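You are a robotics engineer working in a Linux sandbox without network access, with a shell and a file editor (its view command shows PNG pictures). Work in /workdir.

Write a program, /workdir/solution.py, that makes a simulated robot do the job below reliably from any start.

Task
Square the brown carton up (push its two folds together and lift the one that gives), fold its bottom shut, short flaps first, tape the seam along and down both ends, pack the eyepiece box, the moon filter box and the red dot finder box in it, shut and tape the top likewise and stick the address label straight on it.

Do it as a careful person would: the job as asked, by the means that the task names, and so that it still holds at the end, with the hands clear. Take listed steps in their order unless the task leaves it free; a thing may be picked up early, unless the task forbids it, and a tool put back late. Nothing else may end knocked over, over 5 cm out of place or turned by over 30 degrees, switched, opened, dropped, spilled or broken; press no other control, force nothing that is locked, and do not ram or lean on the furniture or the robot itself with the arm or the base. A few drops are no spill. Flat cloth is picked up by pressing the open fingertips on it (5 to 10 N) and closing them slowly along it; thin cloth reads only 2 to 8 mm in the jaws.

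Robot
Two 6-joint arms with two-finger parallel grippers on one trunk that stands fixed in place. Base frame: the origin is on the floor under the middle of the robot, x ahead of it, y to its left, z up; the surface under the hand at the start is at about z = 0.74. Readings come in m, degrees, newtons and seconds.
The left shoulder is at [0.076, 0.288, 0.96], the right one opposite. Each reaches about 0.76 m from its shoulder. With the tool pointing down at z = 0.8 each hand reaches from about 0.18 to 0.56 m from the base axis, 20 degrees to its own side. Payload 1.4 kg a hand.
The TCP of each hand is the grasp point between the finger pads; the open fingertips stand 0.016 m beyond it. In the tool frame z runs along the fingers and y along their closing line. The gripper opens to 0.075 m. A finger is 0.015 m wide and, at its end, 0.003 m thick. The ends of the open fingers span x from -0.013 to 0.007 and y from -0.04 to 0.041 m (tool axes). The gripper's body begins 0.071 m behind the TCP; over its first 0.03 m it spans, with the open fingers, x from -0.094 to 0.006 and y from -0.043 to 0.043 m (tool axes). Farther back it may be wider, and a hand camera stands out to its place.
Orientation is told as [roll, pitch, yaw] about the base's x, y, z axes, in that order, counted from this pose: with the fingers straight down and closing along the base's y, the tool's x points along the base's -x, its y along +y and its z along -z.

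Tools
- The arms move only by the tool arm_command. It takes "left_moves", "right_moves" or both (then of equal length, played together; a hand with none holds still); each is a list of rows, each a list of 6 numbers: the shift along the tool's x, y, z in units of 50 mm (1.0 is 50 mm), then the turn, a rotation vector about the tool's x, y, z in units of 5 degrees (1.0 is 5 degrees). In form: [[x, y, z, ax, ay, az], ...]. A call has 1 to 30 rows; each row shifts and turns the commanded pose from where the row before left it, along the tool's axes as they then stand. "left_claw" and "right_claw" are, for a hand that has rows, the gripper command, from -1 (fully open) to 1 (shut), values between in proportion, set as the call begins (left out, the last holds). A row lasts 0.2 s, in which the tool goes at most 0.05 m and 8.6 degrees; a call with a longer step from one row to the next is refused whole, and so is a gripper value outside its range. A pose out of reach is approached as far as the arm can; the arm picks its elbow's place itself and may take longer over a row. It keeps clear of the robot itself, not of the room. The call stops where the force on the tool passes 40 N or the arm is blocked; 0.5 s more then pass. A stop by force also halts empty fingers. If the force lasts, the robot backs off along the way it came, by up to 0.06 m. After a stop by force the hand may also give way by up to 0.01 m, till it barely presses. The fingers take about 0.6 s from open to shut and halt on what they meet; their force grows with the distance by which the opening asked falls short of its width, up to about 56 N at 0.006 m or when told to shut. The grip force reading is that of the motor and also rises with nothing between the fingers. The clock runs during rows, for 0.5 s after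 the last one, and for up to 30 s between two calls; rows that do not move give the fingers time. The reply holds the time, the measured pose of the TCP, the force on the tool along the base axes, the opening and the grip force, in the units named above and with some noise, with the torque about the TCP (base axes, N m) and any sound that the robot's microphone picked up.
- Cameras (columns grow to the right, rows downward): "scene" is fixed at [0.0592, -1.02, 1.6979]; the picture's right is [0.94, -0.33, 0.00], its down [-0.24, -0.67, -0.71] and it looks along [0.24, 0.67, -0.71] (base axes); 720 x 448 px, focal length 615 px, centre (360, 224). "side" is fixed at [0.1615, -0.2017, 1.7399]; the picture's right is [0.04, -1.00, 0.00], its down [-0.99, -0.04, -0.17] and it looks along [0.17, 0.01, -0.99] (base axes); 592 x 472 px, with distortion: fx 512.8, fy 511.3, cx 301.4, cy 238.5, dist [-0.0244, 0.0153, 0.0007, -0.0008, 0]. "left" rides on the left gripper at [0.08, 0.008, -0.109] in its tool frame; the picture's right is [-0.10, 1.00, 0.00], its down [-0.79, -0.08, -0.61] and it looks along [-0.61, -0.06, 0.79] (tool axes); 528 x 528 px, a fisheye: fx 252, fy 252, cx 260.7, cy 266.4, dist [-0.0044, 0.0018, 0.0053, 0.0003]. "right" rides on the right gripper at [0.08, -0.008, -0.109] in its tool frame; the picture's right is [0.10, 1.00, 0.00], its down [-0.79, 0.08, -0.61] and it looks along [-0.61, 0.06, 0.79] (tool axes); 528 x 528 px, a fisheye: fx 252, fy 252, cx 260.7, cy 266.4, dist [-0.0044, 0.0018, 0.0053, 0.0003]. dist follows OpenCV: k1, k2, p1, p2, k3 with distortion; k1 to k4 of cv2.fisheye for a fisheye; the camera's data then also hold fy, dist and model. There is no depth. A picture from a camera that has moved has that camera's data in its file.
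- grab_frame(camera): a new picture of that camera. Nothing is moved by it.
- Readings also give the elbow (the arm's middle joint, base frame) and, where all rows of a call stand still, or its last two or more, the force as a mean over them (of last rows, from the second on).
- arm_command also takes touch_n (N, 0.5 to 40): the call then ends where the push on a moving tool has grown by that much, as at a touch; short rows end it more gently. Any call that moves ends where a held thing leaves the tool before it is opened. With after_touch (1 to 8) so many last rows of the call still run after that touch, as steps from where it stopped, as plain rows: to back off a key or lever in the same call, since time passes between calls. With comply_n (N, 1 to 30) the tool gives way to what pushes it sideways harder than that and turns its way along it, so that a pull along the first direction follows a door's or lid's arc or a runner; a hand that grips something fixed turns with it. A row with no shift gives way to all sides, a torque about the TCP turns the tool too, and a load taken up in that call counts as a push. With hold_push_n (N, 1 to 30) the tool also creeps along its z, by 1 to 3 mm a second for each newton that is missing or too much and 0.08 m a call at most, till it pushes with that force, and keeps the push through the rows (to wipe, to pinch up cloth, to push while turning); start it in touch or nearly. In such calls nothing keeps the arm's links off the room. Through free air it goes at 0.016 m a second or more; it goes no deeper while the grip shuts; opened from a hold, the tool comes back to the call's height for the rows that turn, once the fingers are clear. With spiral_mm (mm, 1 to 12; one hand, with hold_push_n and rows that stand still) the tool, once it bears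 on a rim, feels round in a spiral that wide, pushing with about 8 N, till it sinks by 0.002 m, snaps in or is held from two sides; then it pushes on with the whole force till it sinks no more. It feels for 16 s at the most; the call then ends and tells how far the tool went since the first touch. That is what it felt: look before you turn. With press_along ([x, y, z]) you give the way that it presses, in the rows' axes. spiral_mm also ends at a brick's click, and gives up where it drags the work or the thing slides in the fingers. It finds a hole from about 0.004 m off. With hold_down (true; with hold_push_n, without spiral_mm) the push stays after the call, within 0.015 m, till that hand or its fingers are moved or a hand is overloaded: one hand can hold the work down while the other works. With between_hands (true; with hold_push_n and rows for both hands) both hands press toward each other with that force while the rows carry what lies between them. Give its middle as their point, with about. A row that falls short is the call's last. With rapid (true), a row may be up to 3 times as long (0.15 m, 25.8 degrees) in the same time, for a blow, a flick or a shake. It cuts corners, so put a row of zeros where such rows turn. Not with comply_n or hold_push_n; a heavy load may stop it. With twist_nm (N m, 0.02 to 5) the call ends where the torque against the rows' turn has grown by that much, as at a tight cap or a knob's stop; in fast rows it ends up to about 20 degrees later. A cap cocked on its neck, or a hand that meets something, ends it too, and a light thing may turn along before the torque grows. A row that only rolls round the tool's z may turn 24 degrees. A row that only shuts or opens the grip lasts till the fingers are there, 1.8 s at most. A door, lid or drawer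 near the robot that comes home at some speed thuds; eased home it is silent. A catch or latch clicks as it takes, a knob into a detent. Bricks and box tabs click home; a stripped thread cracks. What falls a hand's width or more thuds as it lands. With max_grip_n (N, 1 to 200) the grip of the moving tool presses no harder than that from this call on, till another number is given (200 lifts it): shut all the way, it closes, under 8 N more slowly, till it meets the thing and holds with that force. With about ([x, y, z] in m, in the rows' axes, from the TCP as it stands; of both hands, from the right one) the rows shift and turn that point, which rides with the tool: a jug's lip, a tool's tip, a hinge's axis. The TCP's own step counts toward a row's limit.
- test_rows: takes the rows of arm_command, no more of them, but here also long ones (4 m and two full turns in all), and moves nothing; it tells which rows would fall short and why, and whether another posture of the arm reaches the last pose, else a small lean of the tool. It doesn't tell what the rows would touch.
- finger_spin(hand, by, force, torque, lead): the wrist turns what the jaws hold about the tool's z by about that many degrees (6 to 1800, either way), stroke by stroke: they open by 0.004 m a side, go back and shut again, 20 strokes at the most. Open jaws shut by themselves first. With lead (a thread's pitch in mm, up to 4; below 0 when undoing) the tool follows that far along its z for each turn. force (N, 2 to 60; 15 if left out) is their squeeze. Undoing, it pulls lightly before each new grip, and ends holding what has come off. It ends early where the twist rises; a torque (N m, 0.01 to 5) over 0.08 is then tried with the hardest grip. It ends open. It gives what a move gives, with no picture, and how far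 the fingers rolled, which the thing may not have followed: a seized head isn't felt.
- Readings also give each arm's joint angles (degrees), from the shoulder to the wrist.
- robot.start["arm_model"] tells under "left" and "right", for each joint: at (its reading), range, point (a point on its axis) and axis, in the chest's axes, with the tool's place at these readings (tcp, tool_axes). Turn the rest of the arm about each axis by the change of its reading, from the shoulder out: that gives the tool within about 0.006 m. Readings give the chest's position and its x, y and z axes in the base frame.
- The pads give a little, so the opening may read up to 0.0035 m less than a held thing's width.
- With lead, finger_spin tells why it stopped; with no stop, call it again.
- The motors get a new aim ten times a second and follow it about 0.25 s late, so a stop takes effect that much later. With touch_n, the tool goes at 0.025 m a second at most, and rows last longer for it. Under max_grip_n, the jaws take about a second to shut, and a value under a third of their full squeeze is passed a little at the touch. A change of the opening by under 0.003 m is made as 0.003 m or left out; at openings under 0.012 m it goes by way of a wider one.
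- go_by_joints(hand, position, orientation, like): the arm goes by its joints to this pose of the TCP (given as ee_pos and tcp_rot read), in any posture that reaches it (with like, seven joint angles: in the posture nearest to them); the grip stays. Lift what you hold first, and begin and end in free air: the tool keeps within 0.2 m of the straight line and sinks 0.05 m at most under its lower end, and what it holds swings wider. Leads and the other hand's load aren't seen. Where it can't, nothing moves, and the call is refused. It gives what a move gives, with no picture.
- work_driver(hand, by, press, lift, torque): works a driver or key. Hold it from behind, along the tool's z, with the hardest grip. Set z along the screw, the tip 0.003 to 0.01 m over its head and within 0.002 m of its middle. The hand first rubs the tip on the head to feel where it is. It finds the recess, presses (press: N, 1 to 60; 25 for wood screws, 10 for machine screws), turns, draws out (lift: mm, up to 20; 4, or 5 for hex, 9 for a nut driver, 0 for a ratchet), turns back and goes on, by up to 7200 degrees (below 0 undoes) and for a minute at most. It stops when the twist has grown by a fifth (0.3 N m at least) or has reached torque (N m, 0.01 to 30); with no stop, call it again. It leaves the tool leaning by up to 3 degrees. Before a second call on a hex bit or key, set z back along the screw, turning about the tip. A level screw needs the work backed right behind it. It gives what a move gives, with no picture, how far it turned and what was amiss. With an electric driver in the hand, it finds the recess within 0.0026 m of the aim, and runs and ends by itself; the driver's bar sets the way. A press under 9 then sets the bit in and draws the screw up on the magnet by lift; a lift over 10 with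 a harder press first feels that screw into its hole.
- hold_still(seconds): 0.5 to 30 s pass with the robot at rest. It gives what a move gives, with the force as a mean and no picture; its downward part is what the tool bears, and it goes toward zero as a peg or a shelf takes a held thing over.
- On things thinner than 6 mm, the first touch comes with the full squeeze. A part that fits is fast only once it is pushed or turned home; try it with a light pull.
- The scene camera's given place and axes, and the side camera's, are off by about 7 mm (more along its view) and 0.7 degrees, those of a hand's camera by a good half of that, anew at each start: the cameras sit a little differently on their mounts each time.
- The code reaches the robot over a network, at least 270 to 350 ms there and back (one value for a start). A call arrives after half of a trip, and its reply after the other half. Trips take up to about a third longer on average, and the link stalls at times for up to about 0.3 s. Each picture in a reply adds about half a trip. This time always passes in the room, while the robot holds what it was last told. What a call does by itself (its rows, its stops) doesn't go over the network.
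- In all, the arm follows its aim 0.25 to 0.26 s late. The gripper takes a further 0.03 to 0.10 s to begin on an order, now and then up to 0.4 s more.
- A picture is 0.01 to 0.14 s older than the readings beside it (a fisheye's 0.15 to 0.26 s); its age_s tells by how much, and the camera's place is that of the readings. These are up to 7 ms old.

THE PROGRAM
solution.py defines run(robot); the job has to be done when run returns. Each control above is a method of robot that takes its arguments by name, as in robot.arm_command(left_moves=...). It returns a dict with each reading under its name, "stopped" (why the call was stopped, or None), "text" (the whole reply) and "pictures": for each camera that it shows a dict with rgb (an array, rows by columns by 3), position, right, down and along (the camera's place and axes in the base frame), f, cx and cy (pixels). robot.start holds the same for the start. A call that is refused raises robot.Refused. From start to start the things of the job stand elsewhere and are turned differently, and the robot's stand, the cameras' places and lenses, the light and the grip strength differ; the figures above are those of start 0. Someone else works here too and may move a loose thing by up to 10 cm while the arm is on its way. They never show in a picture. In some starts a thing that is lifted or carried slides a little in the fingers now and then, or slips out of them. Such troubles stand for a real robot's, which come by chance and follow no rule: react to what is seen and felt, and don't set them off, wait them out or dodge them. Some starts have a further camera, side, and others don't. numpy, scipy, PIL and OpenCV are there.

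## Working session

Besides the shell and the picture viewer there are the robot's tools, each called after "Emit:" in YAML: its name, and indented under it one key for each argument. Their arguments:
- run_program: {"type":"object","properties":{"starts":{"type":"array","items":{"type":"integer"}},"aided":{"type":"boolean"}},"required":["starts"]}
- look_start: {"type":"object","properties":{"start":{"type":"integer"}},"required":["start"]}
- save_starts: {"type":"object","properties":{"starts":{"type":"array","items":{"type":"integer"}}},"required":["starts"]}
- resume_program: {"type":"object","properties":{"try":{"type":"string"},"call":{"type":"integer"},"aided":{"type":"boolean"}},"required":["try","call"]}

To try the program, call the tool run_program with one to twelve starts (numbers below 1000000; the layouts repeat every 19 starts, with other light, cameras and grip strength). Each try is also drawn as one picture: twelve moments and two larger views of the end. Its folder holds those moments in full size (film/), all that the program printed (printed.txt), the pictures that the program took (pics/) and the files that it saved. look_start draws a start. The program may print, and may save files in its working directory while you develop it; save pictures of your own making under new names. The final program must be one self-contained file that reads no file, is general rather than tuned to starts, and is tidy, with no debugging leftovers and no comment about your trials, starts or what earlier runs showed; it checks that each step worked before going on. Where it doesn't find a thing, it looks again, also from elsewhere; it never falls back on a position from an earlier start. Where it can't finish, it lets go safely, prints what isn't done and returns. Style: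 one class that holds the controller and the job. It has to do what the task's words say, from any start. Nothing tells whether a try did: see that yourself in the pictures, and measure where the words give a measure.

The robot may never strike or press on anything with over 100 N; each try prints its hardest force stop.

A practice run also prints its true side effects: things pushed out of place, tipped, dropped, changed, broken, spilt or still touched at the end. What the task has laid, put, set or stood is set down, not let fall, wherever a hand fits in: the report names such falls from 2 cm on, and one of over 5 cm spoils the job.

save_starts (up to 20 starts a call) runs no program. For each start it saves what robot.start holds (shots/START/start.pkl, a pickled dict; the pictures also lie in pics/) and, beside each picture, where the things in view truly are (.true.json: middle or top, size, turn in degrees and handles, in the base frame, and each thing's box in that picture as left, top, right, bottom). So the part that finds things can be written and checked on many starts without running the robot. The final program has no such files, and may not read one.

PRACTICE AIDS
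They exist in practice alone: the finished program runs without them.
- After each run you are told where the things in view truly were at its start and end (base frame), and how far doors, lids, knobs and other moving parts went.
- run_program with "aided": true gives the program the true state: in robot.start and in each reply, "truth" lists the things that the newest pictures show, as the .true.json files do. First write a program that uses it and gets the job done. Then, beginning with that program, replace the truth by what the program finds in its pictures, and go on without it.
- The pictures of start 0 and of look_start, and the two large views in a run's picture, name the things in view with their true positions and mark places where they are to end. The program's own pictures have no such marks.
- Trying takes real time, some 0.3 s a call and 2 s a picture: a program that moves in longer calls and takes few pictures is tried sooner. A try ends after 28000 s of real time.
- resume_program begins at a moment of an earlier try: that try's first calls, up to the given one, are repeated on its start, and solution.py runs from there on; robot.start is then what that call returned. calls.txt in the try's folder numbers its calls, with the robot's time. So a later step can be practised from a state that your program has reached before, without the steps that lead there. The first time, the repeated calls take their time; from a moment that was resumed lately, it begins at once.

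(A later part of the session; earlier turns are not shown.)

```bash
cd /workdir; sed -n 1,370p src/g_job.py
```

```text
    # ------------------------------------------------------------ choosing places

    def room(self, thing, *but):
        """The gap between the thing and the nearest other one, the table apart."""
        return distance(thing.points, self.boxes("table", *but)).min()

    def inside_edge(self, thing, along, across):
        """How far the given extent of the thing, along and across its yaw, stays from the table's front edge."""
        return thing.centre[0] - abs(along * cos(thing.yaw)) - abs(across * sin(thing.yaw)) - self.things["table"].centre[0]

    @staticmethod
    def rated(options, rate, most):
        """Of (cost, option) pairs, the one that costs least once what rate gives for its option is added."""
        best = (np.inf, None)
        for count, (cost, option) in enumerate(sorted(options, key=lambda pair: pair[0])):
            if cost > best[0] - 0.5 or count >= most * (1 if best[0] < cost + 8 else 4):
                break
            best = min(best, (cost + rate(option), option), key=lambda pair: pair[0])
        return best

    def cheapest(self, options, rate, most=25):
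        best = self.rated(options, rate, most)[1]
        if best is None:
            raise Unfinished("there is no place where the hands can get at the work")
        return best

    def best_way(self, ways, but=("carton",), beside=False):
        """The cheapest of several lists of reaches, planned."""
        return self.cheapest([(0, way) for way in ways], lambda way: self.plan(*way, but=but, beside=beside))

    def place_to_square(self):
        """Where the flat carton's folds are best to get at: where it lies, unless another place is much better."""
        carton, boxes, options = self.carton, self.boxes("carton"), [(-5, self.carton)]
        for x, y, yaw in itertools.product(np.arange(0.28, 0.53, 0.025), np.arange(-0.3, -0.08, 0.015), (-100, -90, -80)):
            there = carton.changed([0, 1, 3], (x, y, yaw))
            if self.inside_edge(there, 0.18, 0.05) > 0.02:
                options.append(((norm(there.centre - carton.centre) + abs(yaw - carton.yaw) * 0.002) / 0.05, there))

        def rate(there):
            lack = max(0.02 - self.room(there, "carton"), 0)
            return plan(squaring(self.hands, there), boxes) + (lack / 0.008) ** 2 if lack < 0.018 else np.inf

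        return self.cheapest(options, rate, 150)

    def stations(self, height):
        """Places for the upright carton where it can be shut and taped, each after how likely that is to be hard."""
        for x, y, yaw in itertools.product(np.arange(0.32, 0.57, 0.02), np.arange(-0.225, -0.02, 0.015), range(121, 142, 4)):
            carton = Thing(carton_parts, (x, y, height), yaw, shape=[90] + [0] * 8)
            aside = y + 0.145 - 0.008 * (yaw - 130) + 0.25 * (x - 0.4) - 0.4 * (STANDING - height)
            inside, room = self.inside_edge(carton, 0.11, 0.08), self.room(carton, "carton")
            if abs(aside) < 0.07 and inside > -0.035 and room > 0.01:
                lack = np.hypot(max(0.06 - room, 0), max(0.005 - inside, 0))
                yield (lack / 0.02) ** 2 + (aside / 0.03) ** 2 + ((x - 0.41) / 0.06) ** 2 + ((yaw - 129) / 8) ** 2, carton

    def station(self, height):
        return self.cheapest(self.stations(height), self.shutting_cost, 15)

    # ------------------------------------------------------------ squaring the carton and standing it up

    def drag(self, target):
        reaches = dragging(self.hands, self.carton, target)
        self.begin(*self.best_way([reaches]))
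        self.carry_on(reaches, 1, 3)
        self.carry_on(reaches, 3, speed=STEADY)
        self.track(target)

    def push_folds(self, slant):
        """Pushes the carton's two folds together and lifts the one that gives."""
        def span():
            return norm(self.where(lifter, lifter.steps[4]) - self.where(stop, stop.steps[4]))

        stop, lifter = reaches = self.best_way([squaring(self.hands, self.carton, slant)])
        carton, along = self.carton, heading(self.carton.yaw)
        self.begin(*reaches)
        self.feel({reach: reach.steps[1] for reach in reaches})
        opened = self.carry_on(reaches, 2, 4) and span() > norm(np.subtract(*folds(carton))) - 0.8 * OVERLAP
        if opened:
            for reach in reaches:
                reach.bias += along * dot(self.where(reach, reach.steps[4]) - reach.steps[4].point, along)
            self.carry_on(reaches, 4, 8, 0.06, rest=3)
            before = span()
            opened = self.carry_on(reaches, 8, 12, 0.07) and (0.012 if carton.state[CORNER] < 30 else -0.02) < before - span() < 0.05
        if opened:
            self.carry_on(reaches, 12, None, 0.08, rest=3)
            self.withdraw({LEFT: 0.005 * Z, RIGHT: 0.15 * along})
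            carton = carton.changed(slice(2), (carton.centre + self.where(stop, stop.steps[4]) - folds(carton)[0])[:2])
        else:
            self.follow({reach: [reach.steps[4]._replace(force=ZERO)] for reach in reaches}, 0.07)
        self.withdraw({LEFT: 0.02 * Z - 0.02 * along, RIGHT: 0.02 * Z + 0.02 * along})
        self.track(*(lying(carton, corner) for corner in np.arange(2, 68, 5)[::-1 if opened else 1]))

    def overbend(self):
        """Takes the walls so far past square that they spring back to about square."""
        reaches = self.best_way([overbending(self.hands, self.carton)])
        self.begin(*reaches)
        self.carry_on(reaches, 1, 3)
        self.carry_on(reaches, 3, 7, 0.06)
        self.carry_on(reaches, 7, 10, 0.12)
        self.call("hold_still", seconds=8 if self.carton.state[CORNER] > 70 else 3)
        self.carry_on(reaches, 10, speed=STEADY)
        self.track(*(lying(self.carton, corner) for corner in range(88, 30, -5)))

    def square(self):
        for slant in (-7, -11, -3):
            for _ in range(3 if self.carton.state[CORNER] < 15 else 0):
                target = self.place_to_square()
                if target is self.carton:
                    break
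                self.drag(target)
            if self.carton.state[CORNER] < 52:
                self.push_folds(slant)
            if 52 <= self.carton.state[CORNER] < 81:
                self.overbend()
            if self.carton.state[CORNER] >= 81:
                return
        if self.carton.state[CORNER] < 76:
            raise Unfinished("the carton could not be squared")

    def swing(self, cartons, pivot, gain=0.0):
        """Carries the carton, between two fingertips, through these poses and lets go."""
        def span():
            return norm(np.subtract(*(self.where(reach, reach.steps[1]) for reach in reaches)))

        reaches = self.best_way([squeezing(self.hands, cartons, pivot, follow) for follow in (1, 0.7, 0.4)])
        self.begin(*reaches)
        self.settle({reach: reach.steps[0] for reach in reaches})
        self.carry_on(reaches, 1, 3)
        self.feel({reach: reach.steps[2] for reach in reaches})
        held = span()
        for index in range(3, len(cartons) + 2):
            if not self.carry_on(reaches, index, index + 1, 0.07, gain=gain) or span() < held - 0.025:
                break
        self.follow({reach: [reach.steps[index]._replace(force=ZERO)] for reach in reaches})
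        self.withdraw({reach.hand.name: -0.03 * reach.steps[index].way for reach in reaches})

    def shutting_cost(self, carton):
        """What it costs to tape the seam and, where they still stand, to fold the flaps that are hard to get at."""
        boxes = self.boxes("carton")
        cost = sum(plan(way, boxes) for way in taping(self.hands, carton))
        if cost < np.inf and carton.state[FLAPS + FAR] < FOLDED:
            cost += min(plan(folding(self.hands, flaps_at(carton, ENDS, 90), name, FAR), boxes) for name in HANDS)
        if cost < np.inf and carton.state[FLAPS + RIGHT_END] < FOLDED:
            cost += plan(overfolding(self.hands, flaps_at(carton, ENDS, 55)), boxes)
        return cost

    def shift(self, target):
        """Shifts the upright carton as far towards the target as the hands can take it in one go."""
        def poses(share):
            return [between(self.carton, target, part) for part in np.linspace(0, share, 4)]

        share = self.cheapest([(12 * (1 - share), share) for share in (1, 0.7, 0.5, 0.3)], lambda share: min(
            plan(squeezing(self.hands, poses(share), ZERO, follow), self.boxes("carton")) for follow in (1, 0.4)))
        cartons = poses(share)
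        across = cartons[-1].axes[:, 1]
        self.swing(cartons + cartons[-1:], ZERO, 0.7 * np.outer(across, across))
        self.track(cartons[-1])

    def bring_to_station(self):
        station = None
        for worse in (4, 4, 7, 12, FEASIBLE):
            if (cost := self.shutting_cost(self.carton)) < 8:
                return
            station = station or self.carton.changed(slice(4), self.station(self.carton.centre[2]).state[:4])
            if cost < self.shutting_cost(station) + worse:
                return
            self.shift(station)
        raise Unfinished("the carton could not be brought to where it can be shut and taped")

    def raisings(self, start, end):
        """Ways to take the lying carton by its upper long flap and to stand it up, each after what it costs."""
        swept = [box for carton in raising(start, end, 0) for box in carton.boxes]
        return [((bend / 6) ** 2, [pinching(self.hands[name], raising(start, end, bend), NEAR, aside), waiting(self.hands[OTHER[name]], swept)])
                for bend, aside, name in itertools.product((0, 5, 9, 14), (0, -0.05, 0.05), HANDS)]

    def stand_up(self, choose_place):
        """Stands the lying carton at a place with the end up that faces the robot."""
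        if not self.lies():
            return
        start, station = self.carton, choose_place()
        end = start.changed(slice(6), station.state[:6]).changed(3, station.yaw - 180)
        holder, idle = self.cheapest(self.raisings(self.carton, end), lambda way: self.plan(*way, but=["carton"]))
        self.begin(holder, idle)
        self.settle({holder: holder.steps[0]})
        self.settle({holder: holder.steps[1]})
        self.grip(holder.hand.set(0), 35)
        self.carry_on([holder], 2, -2, STEADY)
        self.settle({holder: holder.steps[-2]})
        self.grip(holder.hand)
        self.carry_on([holder], -1, speed=STEADY)
        self.track(end.changed(3, station.yaw), scans=() if end.state[FLAPS + 4] else [(CORNER, range(70, 111, 3))], instead=start)
        if self.lies():
            raise Unfinished("the carton did not stand up")

    def lies(self):
        return self.carton.state[5] == 90

    def lay_down(self):
        """Lays the carton, which stands on its top flaps, on a long wall with those flaps towards the robot."""
        if self.lies():
            return
        standing, station = self.carton, self.packing_place()
        start = Thing(carton_parts, self.carton.centre, self.carton.yaw - 180, 0, 180, [90] + [0] * 4 + [90] * 4)
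        boxes, options = self.boxes("carton"), []
        pivot, upright = vec(0, 0.035, -0.02), start.changed(slice(6), station.state[:6] - 180 * np.eye(6)[3])
        for x, y, yaw in itertools.product(np.arange(0.46, 0.59, 0.015), np.arange(-0.24, -0.03, 0.02), (-90, -80, -70, -60)):
            end = start.changed(slice(6), (x, y, GROUND + WIDTH / 2, yaw, 0, 90))
            if self.inside_edge(end, 0.105, 0.126) > 0.01:
                options.append((((x - 0.48) / 0.03) ** 2 + ((y - start.centre[1]) / 0.07) ** 2 + ((yaw + 75) / 20) ** 2, end))

        def rate(end):
            poses = laying(start, end)
            lack = max(0.03 - min(self.room(pose, "carton") for pose in poses[1::2]), 0)
            cost = (lack / 0.008) ** 2 + (plan(squeezing(self.hands, poses, pivot, 0.7), boxes) if lack < 0.022 else np.inf)
            return cost + min(plan(way, boxes) + bend for bend, way in self.raisings(end, upright)[::6]) if cost < FEASIBLE else np.inf

        end = self.rated(options, rate, 30)[1]
        if end:
            self.swing(laying(start, end), pivot)
            self.track(end, instead=standing)
        else:
            self.shift(self.station(STANDING))
        if not self.lies():
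            raise Unfinished("the carton does not lie yet")

    # ------------------------------------------------------------ flaps

    def bend(self, ways, seconds):
        """Takes the fingertips round with their flaps, harder where those lag, and after some seconds back again."""
        reaches = self.best_way(ways)
        folds = [reach for reach in reaches if isinstance(reach, Fold)]
        self.begin(*reaches)
        self.settle({reach: reach.steps[1] for reach in reaches})
        angles, goal, wall = [np.mean([fold.start for fold in folds])], folds[0].goal, self.carton.boxes[folds[0].flap].axes
        lead = angles[0] - 8
        for fold in folds:
            fold.effort = 0.0
        while angles[-1] < goal - 4 and (len(angles) < 7 or angles[-1] > angles[-6] + 5):
            lead = min(lead + 16, angles[-1] + 16, goal)
            steps = {reach: reach.step(lead) for reach in reaches}
            if not self.follow({reach: [step] for reach, step in steps.items()}, 0.06):
                break
            tips = {reach: self.where(reach, step, FLEX) for reach, step in steps.items()}
            shift = sum(tips[reach] - reach.point for reach in reaches if reach not in folds) * np.ones(3) @ wall[:, 1] * wall[:, 1]
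            angles.append(np.mean([fold.angle(tips[fold] - shift) for fold in folds]))
            for reach in reaches:
                miss = (reach.step(angles[-1]).point - tips[reach]) @ wall
                reach.bias = np.clip(reach.bias + wall @ (miss * (0.7, 0.5, 0.25)), -0.04, 0.04)
            for fold in folds:
                fold.effort = np.clip(fold.effort + 0.1 * (lead - angles[-1]), -1, 5)
        self.call("hold_still", seconds=seconds)
        for reach in reaches:
            reach.bias = ZERO
        back = np.linspace(angles[-1], 0.45 * angles[-1], 5)
        self.follow({reach: [*(reach.step(angle, 0.003) for angle in back), reach.step(back[-1], 0.02, 0.02)] for reach in reaches}, STEADY)
        rest, flaps = np.interp(seconds, (0, 4, 10), (0.52, 0.6, 0.63)) * angles[-1], [fold.flap for fold in folds]
        self.track(flaps_at(self.carton, flaps, rest),
                   scans=[(FLAPS + flap, np.arange(rest + 5, min(angles[0], rest - 20) - 4, -4)) for flap in flaps])

    def grip(self, hand, force=200):
        """Opens or shuts a hand where it stands and returns the opening that it reaches."""
        self.hands[hand.name] = hand
        claw = 1 if hand.held else 1 - 2 * hand.width / OPEN
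        self.call("arm_command", **{f"{hand.name}_moves": [[0] * 6] * 4, f"{hand.name}_claw": claw}, max_grip_n=force)
        return self.reading[f"{hand.name}_grip_width"]

    def fold(self, flaps, least, seconds):
        """Folds each of the flaps that is not yet at the least angle."""
        for flap in flaps:
            if self.carton.state[FLAPS + flap] < least:
                self.bend([folding(self.hands, self.carton, name, flap) for name in HANDS], seconds)
                self.check_flaps([flap], least)

    def check_flaps(self, flaps, least):
        if min(self.carton.state[FLAPS + flap] for flap in flaps) < least:
            raise Unfinished("a flap sprang back")

    def fold_short_flaps(self):
        """The long flaps only get over the short ones if those rest level."""
        self.fold(ENDS, 30, 0.5)
        for _ in range(2):
            self.bend([overfolding(self.hands, self.carton)], 9)
            if min(self.carton.state[FLAPS + flap] for flap in ENDS) > 86:
                return
        self.check_flaps(ENDS, 80)

    def fold_long_flaps(self):
        self.bring_to_station()
        self.fold((FAR, NEAR), FOLDED, 2)

    # ------------------------------------------------------------ taking things and putting them down

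    def take(self, name, hand, ways, width, weight=0.0, force=200):
        """Takes a thing in the best of the given ways and lifts it."""
        self.park(OTHER[hand])
        reach, = self.best_way([[way] for way in ways], [name], beside=True)
        self.begin(reach)
        thing = self.aim_at(name, reach)
        above, around = reach.steps[:2]
        self.follow({reach: [above, around._replace(point=around.point + 0.012 * Z)]}, STEADY)
        self.settle({reach: around})
        arm = self.arm(hand)
        if abs(self.grip(reach.hand.set(width, in_tool(thing, arm.tcp, arm.axes), weight), force) - width) > 0.007:
            self.grip(reach.hand)
            self.follow({reach: [above]}, STEADY)
            raise Unfinished(f"the fingers missed the {name}")
        self.load = Load(name, hand, self.things.pop(name), reach.hand.width)
        self.follow({reach: [above]}, 0.06)

    def set_down(self, reach, opening):
        """Lowers the load from the last step of the reach, which is just above its place, and lets go."""
        holding, last = reach.hand, reach.steps[-1]
        self.hands[holding.name] = holding.set(holding.width, holding.held)
        self.follow({reach: [last._replace(point=last.point - (HOVER + 0.006) * Z)]})
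        self.grip(holding.set(opening))
        self.things[self.load.name], self.load = holding.held.posed(last.point - HOVER * Z, last.twist).changed([4, 5], 0), None
        self.follow({reach: reach.steps[::-1]}, 0.12)

    def put(self, target):
        reach = placing(self.hands[self.load.hand], [raised(target, 0.06), raised(target, HOVER)])
        self.begin(reach)
        self.settle({reach: reach.steps[0]})
        self.carry_on([reach], 1, speed=STEADY)
        self.set_down(reach, self.load.opening)

    def park(self, *names):
        self.begin(*self.best_way([[waiting(self.hands[name]) for name in names]], (), len(names) == 1))

    # ------------------------------------------------------------ packing

    def stowage(self, name):
        """The place for a box: beside the first one that was packed, or on top of it."""
        (along, *rest), offset = STOWAGE[name], self.packed[0][0] if self.packed else 0
        return along + np.clip(0.7 * offset, -0.005, 0.006), *rest

    def stowing_costs(self, name, carton):
        """What it costs to stow the box with each of the grips."""
        box, boxes, costs = Thing(solid, ZERO, shape=GOODS[name][0]), self.boxes(name, "carton") + carton.boxes, {}
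        for grip in STOWING_GRIPS:
            holding = self.hands[LEFT].set(box.state[6] + 0.006, in_tool(box, *box_grip(box, *grip)))
            costs[grip] = self.rated(stowing(holding, carton, *self.stowage(name)), lambda reach: plan([reach], boxes), 30)[0]
        return costs

    def box_ways(self, boxes, costs):
        """Ways to take a box, given in one or more poses, with each of the grips, whose further costs are given."""
        for (grip, cost), flip in itertools.product(costs.items(), (0, 180)):
            reach = taking(self.hands[LEFT].set(boxes[0].state[6] + 0.012), [box.changed(3, box.yaw + flip) for box in boxes],
                           box_grip(boxes[0], *grip))
            reach.dislike += cost
            yield reach

    def taking_cost(self, name, boxes, costs, carton):
        return min(plan([way], self.boxes(name, "carton") + carton.boxes) for way in self.box_ways(boxes, costs))

    def packing_place(self):
        """A place for the open carton where the left hand can reach its floor and, if possible, the goods beside it."""
        station, options = flaps_at(self.cheapest(self.stations(RESTING), lambda _: 0), range(4, 8), 90), []
        for x, y, yaw in itertools.product(np.arange(0.3, 0.53, 0.02), np.arange(-0.21, 0.02, 0.02), range(105, 156, 10)):
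            carton = station.changed([0, 1, 3], (x, y, yaw))
            beyond = max(np.hypot(x - 0.06, y - 0.3) - 0.49, 0)
            if beyond < 0.1 and self.inside_edge(carton, 0.11, 0.08) > -0.01 and (room := self.room(carton, "carton")) > 0.025:
                options.append(((beyond / 0.035) ** 2 + (max(0.08 - room, 0) / 0.02) ** 2 + (norm(carton.centre - station.centre) / 0.1) ** 2, carton))

        def rate(carton):
            total = plan(squeezing(self.hands, [carton], ZERO, 1), self.boxes("carton"))
            for name in GOODS:
                if total < np.inf:
                    costs = self.stowing_costs(name, carton)
                    total += min(self.taking_cost(name, [self.things[name]], costs, carton), min(costs.values()) + 9)
            return total
```

```bash
cd /workdir; sed -n 371,704p src/g_job.py
```

```text
        return self.cheapest(options, rate)

    def restage(self, name, costs):
        """Moves a box to a free place on the table from which it can be taken for stowing."""
        box, options = self.things[name], []
        for x, y, yaw in itertools.product(np.arange(0.26, 0.5, 0.03), np.arange(0.1, 0.42, 0.03), range(-90, 91, 30)):
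            there = box.changed(slice(4), (x, y, TABLE + box.state[8] / 2, box.yaw + yaw))
            if self.inside_edge(there, 0.02, 0.05) > 0.02 and self.room(there, name) > 0.03:
                options.append(((norm(there.centre - box.centre) / 0.15) ** 2 + (yaw / 90) ** 2, there))
        leans = {(lean, box.state[7] / 2): (lean / 30) ** 2 for lean in range(-45, 31, 15)}
        there = self.cheapest(options, lambda there: self.taking_cost(name, [there], costs, self.carton)
                              + self.taking_cost(name, [box, there], leans, self.carton))
        self.take(name, LEFT, self.box_ways([box, there], leans), box.state[6], force=35)
        self.put(there)
        self.find(name, LEFT)

    def lower_in(self, name):
        width, costs = GOODS[name][0][0], self.stowing_costs(name, self.carton)
        if self.taking_cost(name, [self.things[name]], costs, self.carton) > min(costs.values()) + 7:
            self.restage(name, costs)
        self.take(name, LEFT, self.box_ways([self.things[name]], costs), width, force=35)
        reach = self.cheapest(stowing(self.hands[LEFT], self.carton, *self.stowage(name)), lambda reach: self.plan(reach, beside=True), 30)
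        self.begin(reach)
        self.aim_at("carton", reach)
        self.settle({reach: reach.steps[1]}, STEADY)
        self.carry_on([reach], 2, speed=0.06)
        if self.where(reach, reach.steps[2])[2] > reach.steps[2].point[2] + 0.025:
            self.follow({reach: reach.steps[1::-1]}, STEADY)
            raise Unfinished(f"the {name} caught on its way into the carton")
        self.set_down(reach, width + 0.006)

    def stow(self, name):
        def place():
            return (self.things[name].centre - self.carton.centre) @ self.carton.axes

        def inside():
            return (abs(place()) < vec(LENGTH, WIDTH, HEIGHT) / 2).all()

        try:
            self.find(name, LEFT)
        except Unfinished:
            if not inside():  # A box that was set down inside and shows nowhere else lies in the shade of the walls.
                raise
        if not inside():
            self.lower_in(name)
            sight = self.track(self.carton, sides={LEFT: Z})
            box, score = sight.locate([raised(self.things[name], -0.008)], (0.035, 0.035, 30), (0.01, 0.01, 0.004, 5), self.carton.boxes)
            if score < 0.25:
                raise Unfinished(f"the {name} does not show in the carton")
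            self.things[name] = box
        self.packed.append(place())
        del self.things[name]

    # ------------------------------------------------------------ taping

    def gun_rest(self):
        """A place near the gun's own where it lies turned so that it can be taken for taping."""
        home, options = self.gun_home or self.things["gun"], []
        for x, y, yaw in itertools.product(np.arange(-0.09, 0.03, 0.02), np.arange(-0.02, 0.09, 0.02), range(35, 76, 10)):
            gun = home.changed([0, 1, 3], (*(home.centre[:2] + (x, y)), yaw))
            if self.inside_edge(gun, 0, 0) > 0.06:
                options.append(((max(0.12 - self.room(gun, "gun"), 0) / 0.03) ** 2 + (np.hypot(x, y - 0.02) / 0.05) ** 2, gun))
        boxes = self.boxes("gun")
        return self.cheapest(options, lambda gun: sum(plan(self.gun_ways([gun], grip), boxes) for grip in (TURNING_GRIP, TAPING_GRIP)), 60)

    def gun_ways(self, guns, grip):
        return [taking(self.hands[RIGHT].set(GUN_OPENING), guns, grip)]

    def take_gun(self, grip, *targets):
        self.take("gun", RIGHT, self.gun_ways([self.things["gun"], *targets], grip), HANDLE, GUN_WEIGHT)
        self.gun_home = self.gun_home or self.load.origin

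    def move_gun(self, target):
        self.take_gun(TURNING_GRIP, target)
        self.put(target)
        self.find("gun", RIGHT)

    def return_gun(self):
        if self.gun_home:
            self.find("gun", RIGHT)
            self.move_gun(self.gun_home)
            gun = self.things["gun"]
            if norm(gun.centre - self.gun_home.centre) > 0.025 or abs(wrapped(gun.yaw - self.gun_home.yaw)) > 15:
                raise Unfinished("the gun is not back in its place")

    def line_up(self, *guns):
        """Looks along the seam at the gun, and makes up for how far its roller truly is to one side."""
        arm, held, holding, across = self.arm(RIGHT), self.held(RIGHT), self.hands[RIGHT], heading(self.carton.yaw + 90)
        roller, spread = held.centre + held.axes @ ROLLER, vec(0.012, 0.012, 0.008, 3, 3, 3)
        gun = Thing(partial(placed, held.boxes, -roller, np.eye(3)), roller, colour="red")
        self.face(roller + 0.04 * Z, {LEFT: heading(self.carton.yaw) + 0.8 * Z}, 0.2)
        self.hands[RIGHT] = holding.set(holding.width)
        sight = self.glance([LEFT])
        self.hands[RIGHT] = holding
        carton = sight.locate([self.carton], (0.014, 0.014, 0), others=gun.boxes)[0]
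        gun = sight.locate([gun], (0.03, 0.03, 0), spread, carton.boxes)[0]
        (carton, gun), scores = sight.fit([carton, gun], [ON_TABLE, spread], reaches=(3, 2, 2))
        if min(scores) > 0.3:
            error = (gun.centre - carton.centre) @ carton.axes[:, 1] - (roller - self.carton.centre) @ across
            for reach in guns:
                reach.at = (roller + error * across - arm.tcp) @ arm.axes
        return carton, gun, scores, roller

    def roll(self, gun, steps, speed=GENTLE, rest=0):
        """Rolls the gun through the steps and steers it back onto the seam after each."""
        across = heading(self.carton.yaw + 90)
        for step in steps:
            self.follow({gun: [step]}, speed, 0.7 * np.outer(across, across), rest)

    def roll_onto_top(self, gun, below, above, on):
        """Feels for the wall at the step below its edge, and rolls round that edge, higher each time it catches."""
        seam = heading(self.carton.yaw)
        self.roll(gun, [below], 0.07)
        start = self.where(gun, below)
        gun.bias = gun.bias + seam * dot(start - below.point, seam)
        for lift in range(4):
            self.follow({gun: [above._replace(point=above.point + lift * (0.005 * Z + 0.004 * seam))]}, 0.03)
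            if dot(self.where(gun, above) - start, seam) > 0.011:
                self.roll(gun, [on._replace(point=on.point + lift * 0.004 * seam)])
                if dot(self.where(gun, on) - start, seam) > 0.014:
                    return
        raise Unfinished("the gun's roller caught on an edge")

    def roll_off_top(self, gun, edge):
        """Rolls on till the roller drops off the top, and takes its last place there for the edge."""
        seam, top = heading(self.carton.yaw), self.where(gun, edge)
        for shift in np.arange(-0.016, 0.05, 0.011):
            self.roll(gun, [edge._replace(point=edge.point + shift * seam)])
            if self.where(gun, edge)[2] < top[2] - 0.008:
                miss = top + PLY * Z - edge.point
                gun.bias = gun.bias + seam * dot(miss, seam) + Z * miss[2]
                return
            top = self.where(gun, edge)
        raise Unfinished("the gun's roller did not get off the top")

    def hold_down(self, reach, step):
        """Brings a fingertip straight down on the step's place, and only then presses."""
        self.settle({reach: lifted(step, 0.02)}, STEADY, 0.004)
        self.follow({reach: [lifted(step, 0, 0.1), step]}, STEADY)

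    def lay_tape(self):
        (gun, astride), (onward, beside) = stages = taping(self.hands, self.carton)
        for reaches in stages:
            self.plan(*reaches, but=["carton"])
        seam = heading(self.carton.yaw)
        self.begin(gun, astride)
        self.settle({gun: gun.steps[0]})
        self.line_up(gun, onward)
        self.begin(astride)
        self.settle({gun: gun.steps[1], astride: astride.steps[0]}, STEADY)
        self.carry_on([astride], 1, 2, 0.06)
        self.hands[LEFT] = astride.hand.set(0.046)
        if not self.carry_on([astride], 2):
            raise Unfinished("the flaps could not be pressed shut")
        self.carton, self.sounds, free = flaps_at(self.carton, range(4), 90), "", gun.bias
        self.roll(gun, gun.steps[2:3], rest=3)
        self.roll(gun, gun.steps[3:5])
        self.roll_onto_top(gun, *gun.steps[5:8])
        self.roll(gun, gun.steps[8:])
        if "rip" not in self.sounds or norm(self.where(gun, gun.steps[-1]) - gun.steps[-1].point) > 0.04:
            raise Unfinished("the tape did not get onto the top")
        self.follow({astride: astride.steps[::-1]}, 0.12)
        self.line_up(onward)
        self.begin(beside)
        onward.bias = gun.bias + seam * dot(free - gun.bias, seam)
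        self.roll(onward, onward.steps[1:4], 0.07)
        wide, close = beside.steps[4::2]
        self.hold_down(beside, wide)
        self.roll_off_top(onward, onward.steps[4])
        self.roll(onward, onward.steps[5:6])
        self.follow({beside: [lifted(wide, 0), lifted(wide, 0.02)]}, 0.12)
        self.hold_down(beside, close)
        self.roll(onward, onward.steps[6:8])
        self.carry_on([onward], 8, 10)
        self.carry_on([onward], 10, speed=STEADY)
        self.follow({beside: [lifted(close, 0), lifted(close, 0.02), beside.steps[0]]}, 0.12)

    def taped(self):
        """Whether the tape shows along the seam and down the end where it was cut."""
        shut = flaps_at(self.carton, range(4), 90)
        sight = self.track(shut, scans=[(FLAPS + flap, range(90, 39, -10)) for flap in (FAR, NEAR)],
                           sides={**SIDES, LEFT: heading(shut.yaw) + 0.7 * Z}, away=0.25)
        spots = [(along, LID, Z) for along in np.linspace(-0.09, 0.09, 7)]
        spots += [(LENGTH / 2 + PLY, LID - down, X) for down in (0.015, 0.025, 0.035)]
        for along, up, normal in spots:
            points = self.carton.centre + vec(*[(along, across, up) for across in (-0.011, 0.011, -0.046, 0.046)]) @ self.carton.axes.T
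            if sight.redder(points[:2], points[2:], self.carton.axes @ normal) < 0.2:
                return False
        self.carton = flaps_at(self.carton, range(4), 90)
        return True

    def tape(self):
        if self.carton.state[FLAPS + FAR] > 75 and self.taped():
            return
        self.fold((FAR, NEAR), FOLDED, 2)
        self.bring_to_station()
        self.find("gun", RIGHT)
        if plan(self.gun_ways([self.things["gun"]], TAPING_GRIP), self.boxes("gun")) > 8:
            self.move_gun(self.gun_rest())
        self.take_gun(TAPING_GRIP)
        self.lay_tape()
        self.put(self.load.origin)
        if not self.taped():
            raise Unfinished("the tape does not run all the way")

    # ------------------------------------------------------------ labelling

    def label_place(self, aside):
        """The label on the top, along the seam and mostly on one flap."""
        return Thing(solid, self.carton.centre + self.carton.axes @ vec(0, aside, LID + LABEL[2]), self.carton.yaw + 90, shape=LABEL, colour="white")

    def label_way(self):
        """The best grip on the label and the best side of the seam for it."""
        def rate(option):
            return (plan([peeling(self.hands[LEFT], self.things["feeder"], option[0])], self.boxes("feeder"))
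                    + plan([labelling(self.hands[LEFT], self.label_place(option[1]), option[0])], self.boxes()))

        return self.cheapest([((azimuth / 25) ** 2, (label_grip(azimuth, flip), aside))
                              for azimuth in range(-60, 46, 15) for flip in (0, 180) for aside in (0.024, -0.024)], rate, 32)

    def shows_label(self, label, sight):
        spots = label.centre + vec(*itertools.product((-0.025, 0, 0.025), (-0.01, 0.015, 0.04), [0.001])) @ label.axes.T
        return sight.share(spots, "white", self.boxes("feeder", "carton")) > 0.3

    def peel_label(self, grip):
        feeder = self.things["feeder"]
        peeler, = self.best_way([[peeling(self.hands[LEFT], feeder, grip)]], ["feeder"], beside=True)
        self.begin(peeler)
        self.aim_at("feeder", peeler)
        self.settle({peeler: peeler.steps[1]})
        label = Thing(solid, ZERO, shape=LABEL, colour="white")
        self.grip(peeler.hand.set(0, in_tool(label, PINCH - TIP * grip[:, 2], grip)))
        self.load = Load("label", LEFT, self.held(LEFT), 0.02)
        self.carry_on([peeler], 2)

    def held(self, hand):
        """The thing in the hand, where it is now."""
        arm, held = self.arm(hand), self.hands[hand].held
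        return held.posed(arm.tcp + arm.axes @ held.centre, arm.axes @ held.axes)

    def press(self, label, places):
        """Presses on the label at these places along it, and stays on the last."""
        presser, = self.best_way([[pressing(self.hands[RIGHT], label, places, 8)]], beside=True)
        self.begin(presser)
        self.carry_on([presser], 1, -1)

    def hover_label(self, goal, grip):
        layer, = self.best_way([[labelling(self.hands[LEFT], goal, grip)]], ())
        layer.hand = self.hands[LEFT]
        self.begin(layer)
        return layer

    def stick_label(self):
        self.park(RIGHT)
        self.find("feeder", LEFT)
        grip, aside = self.label_way()
        self.peel_label(grip)
        self.hover_label(self.label_place(aside), grip)
        if self.shows_label(self.things["feeder"], self.track(self.carton, sides={RIGHT: SIDES[RIGHT]})):
            self.grip(self.hands[LEFT].set(0.02))
            self.load = None
            raise Unfinished("the label stayed on its feeder")
        goal = self.label_place(aside)
        layer = self.hover_label(goal, grip)
        self.settle({layer: layer.steps[0]})
        layer.axes = turn(Z, wrapped(goal.yaw - self.held(LEFT).yaw, 180)) @ layer.axes
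        self.carry_on([layer], 1, 4)
        self.press(goal, (0.045, 0.026, 0.007))
        self.grip(layer.hand.set(0.014))
        layer.hand, self.load = self.hands[LEFT], None
        self.carry_on([layer], 4, 5)
        self.carry_on([layer], 5, speed=STEADY)
        self.withdraw({RIGHT: 0.02 * Z})
        self.park(LEFT)
        self.press(goal, (-0.012, -0.03, -0.047))
        self.withdraw({RIGHT: 0.04 * Z})

    def check_label(self):
        sight = self.track(self.carton)
        label, score = sight.locate([self.label_place(0)], (0.05, 0.05, 20))
        if score < 0.45 or abs(wrapped(label.yaw - self.carton.yaw - 90, 180)) > 5:
            raise Unfinished("the label is not straight on the carton")

    # ------------------------------------------------------------ the whole job

    def let_go(self):
        """Takes the hands off the work and puts a load back where it came from."""
        self.withdraw({name: 0.035 * Z - 0.02 * self.arm(name).axes[:, 2] for name in HANDS})
        if self.load:
            self.put(self.load.origin)

    def steps(self):
        def shutting(end):
            return [(f"fold the short {end} flaps", self.fold_short_flaps), (f"fold the long {end} flaps", self.fold_long_flaps),
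                    (f"tape the {end}", self.tape)]

        return [("find the things", self.survey), ("square the carton up", self.square),
                ("stand it bottom up", partial(self.stand_up, partial(self.station, STANDING))), *shutting("bottom"),
                ("lay it down", self.lay_down), ("stand it on its bottom", partial(self.stand_up, self.packing_place)),
                *((f"pack the {name}", partial(self.stow, name)) for name in STOWAGE),
                ("bring it to where it can be shut", self.bring_to_station), *shutting("top"),
                ("put the tape gun back", self.return_gun), ("stick the label on", self.stick_label),
                ("check the label", self.check_label), ("take the hands away", partial(self.park, *HANDS))]

    def do(self, words, step):
        """Tries a step till it works, a few times at most and each time in another way, and says whether it did."""
        self.failed = ()
        for attempt in range(5):
            try:
                self.begun = ()
                if attempt and "carton" in self.things:
                    self.track(self.carton)
                step()
                return True
            except Unfinished as trouble:
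                print(f"Trying to {words}: {trouble}.")
            self.failed += self.begun
            with contextlib.suppress(Unfinished):
                self.let_go()
        return False

    def run(self):
        steps = self.steps()
        while steps and self.do(*steps[0]):
            del steps[0]
        if steps:
            with contextlib.suppress(Unfinished):
                self.park(*HANDS)
            print("Not done: " + "; ".join(words for words, _ in steps) + ".")


def run(robot):
    Job(robot).run()
```

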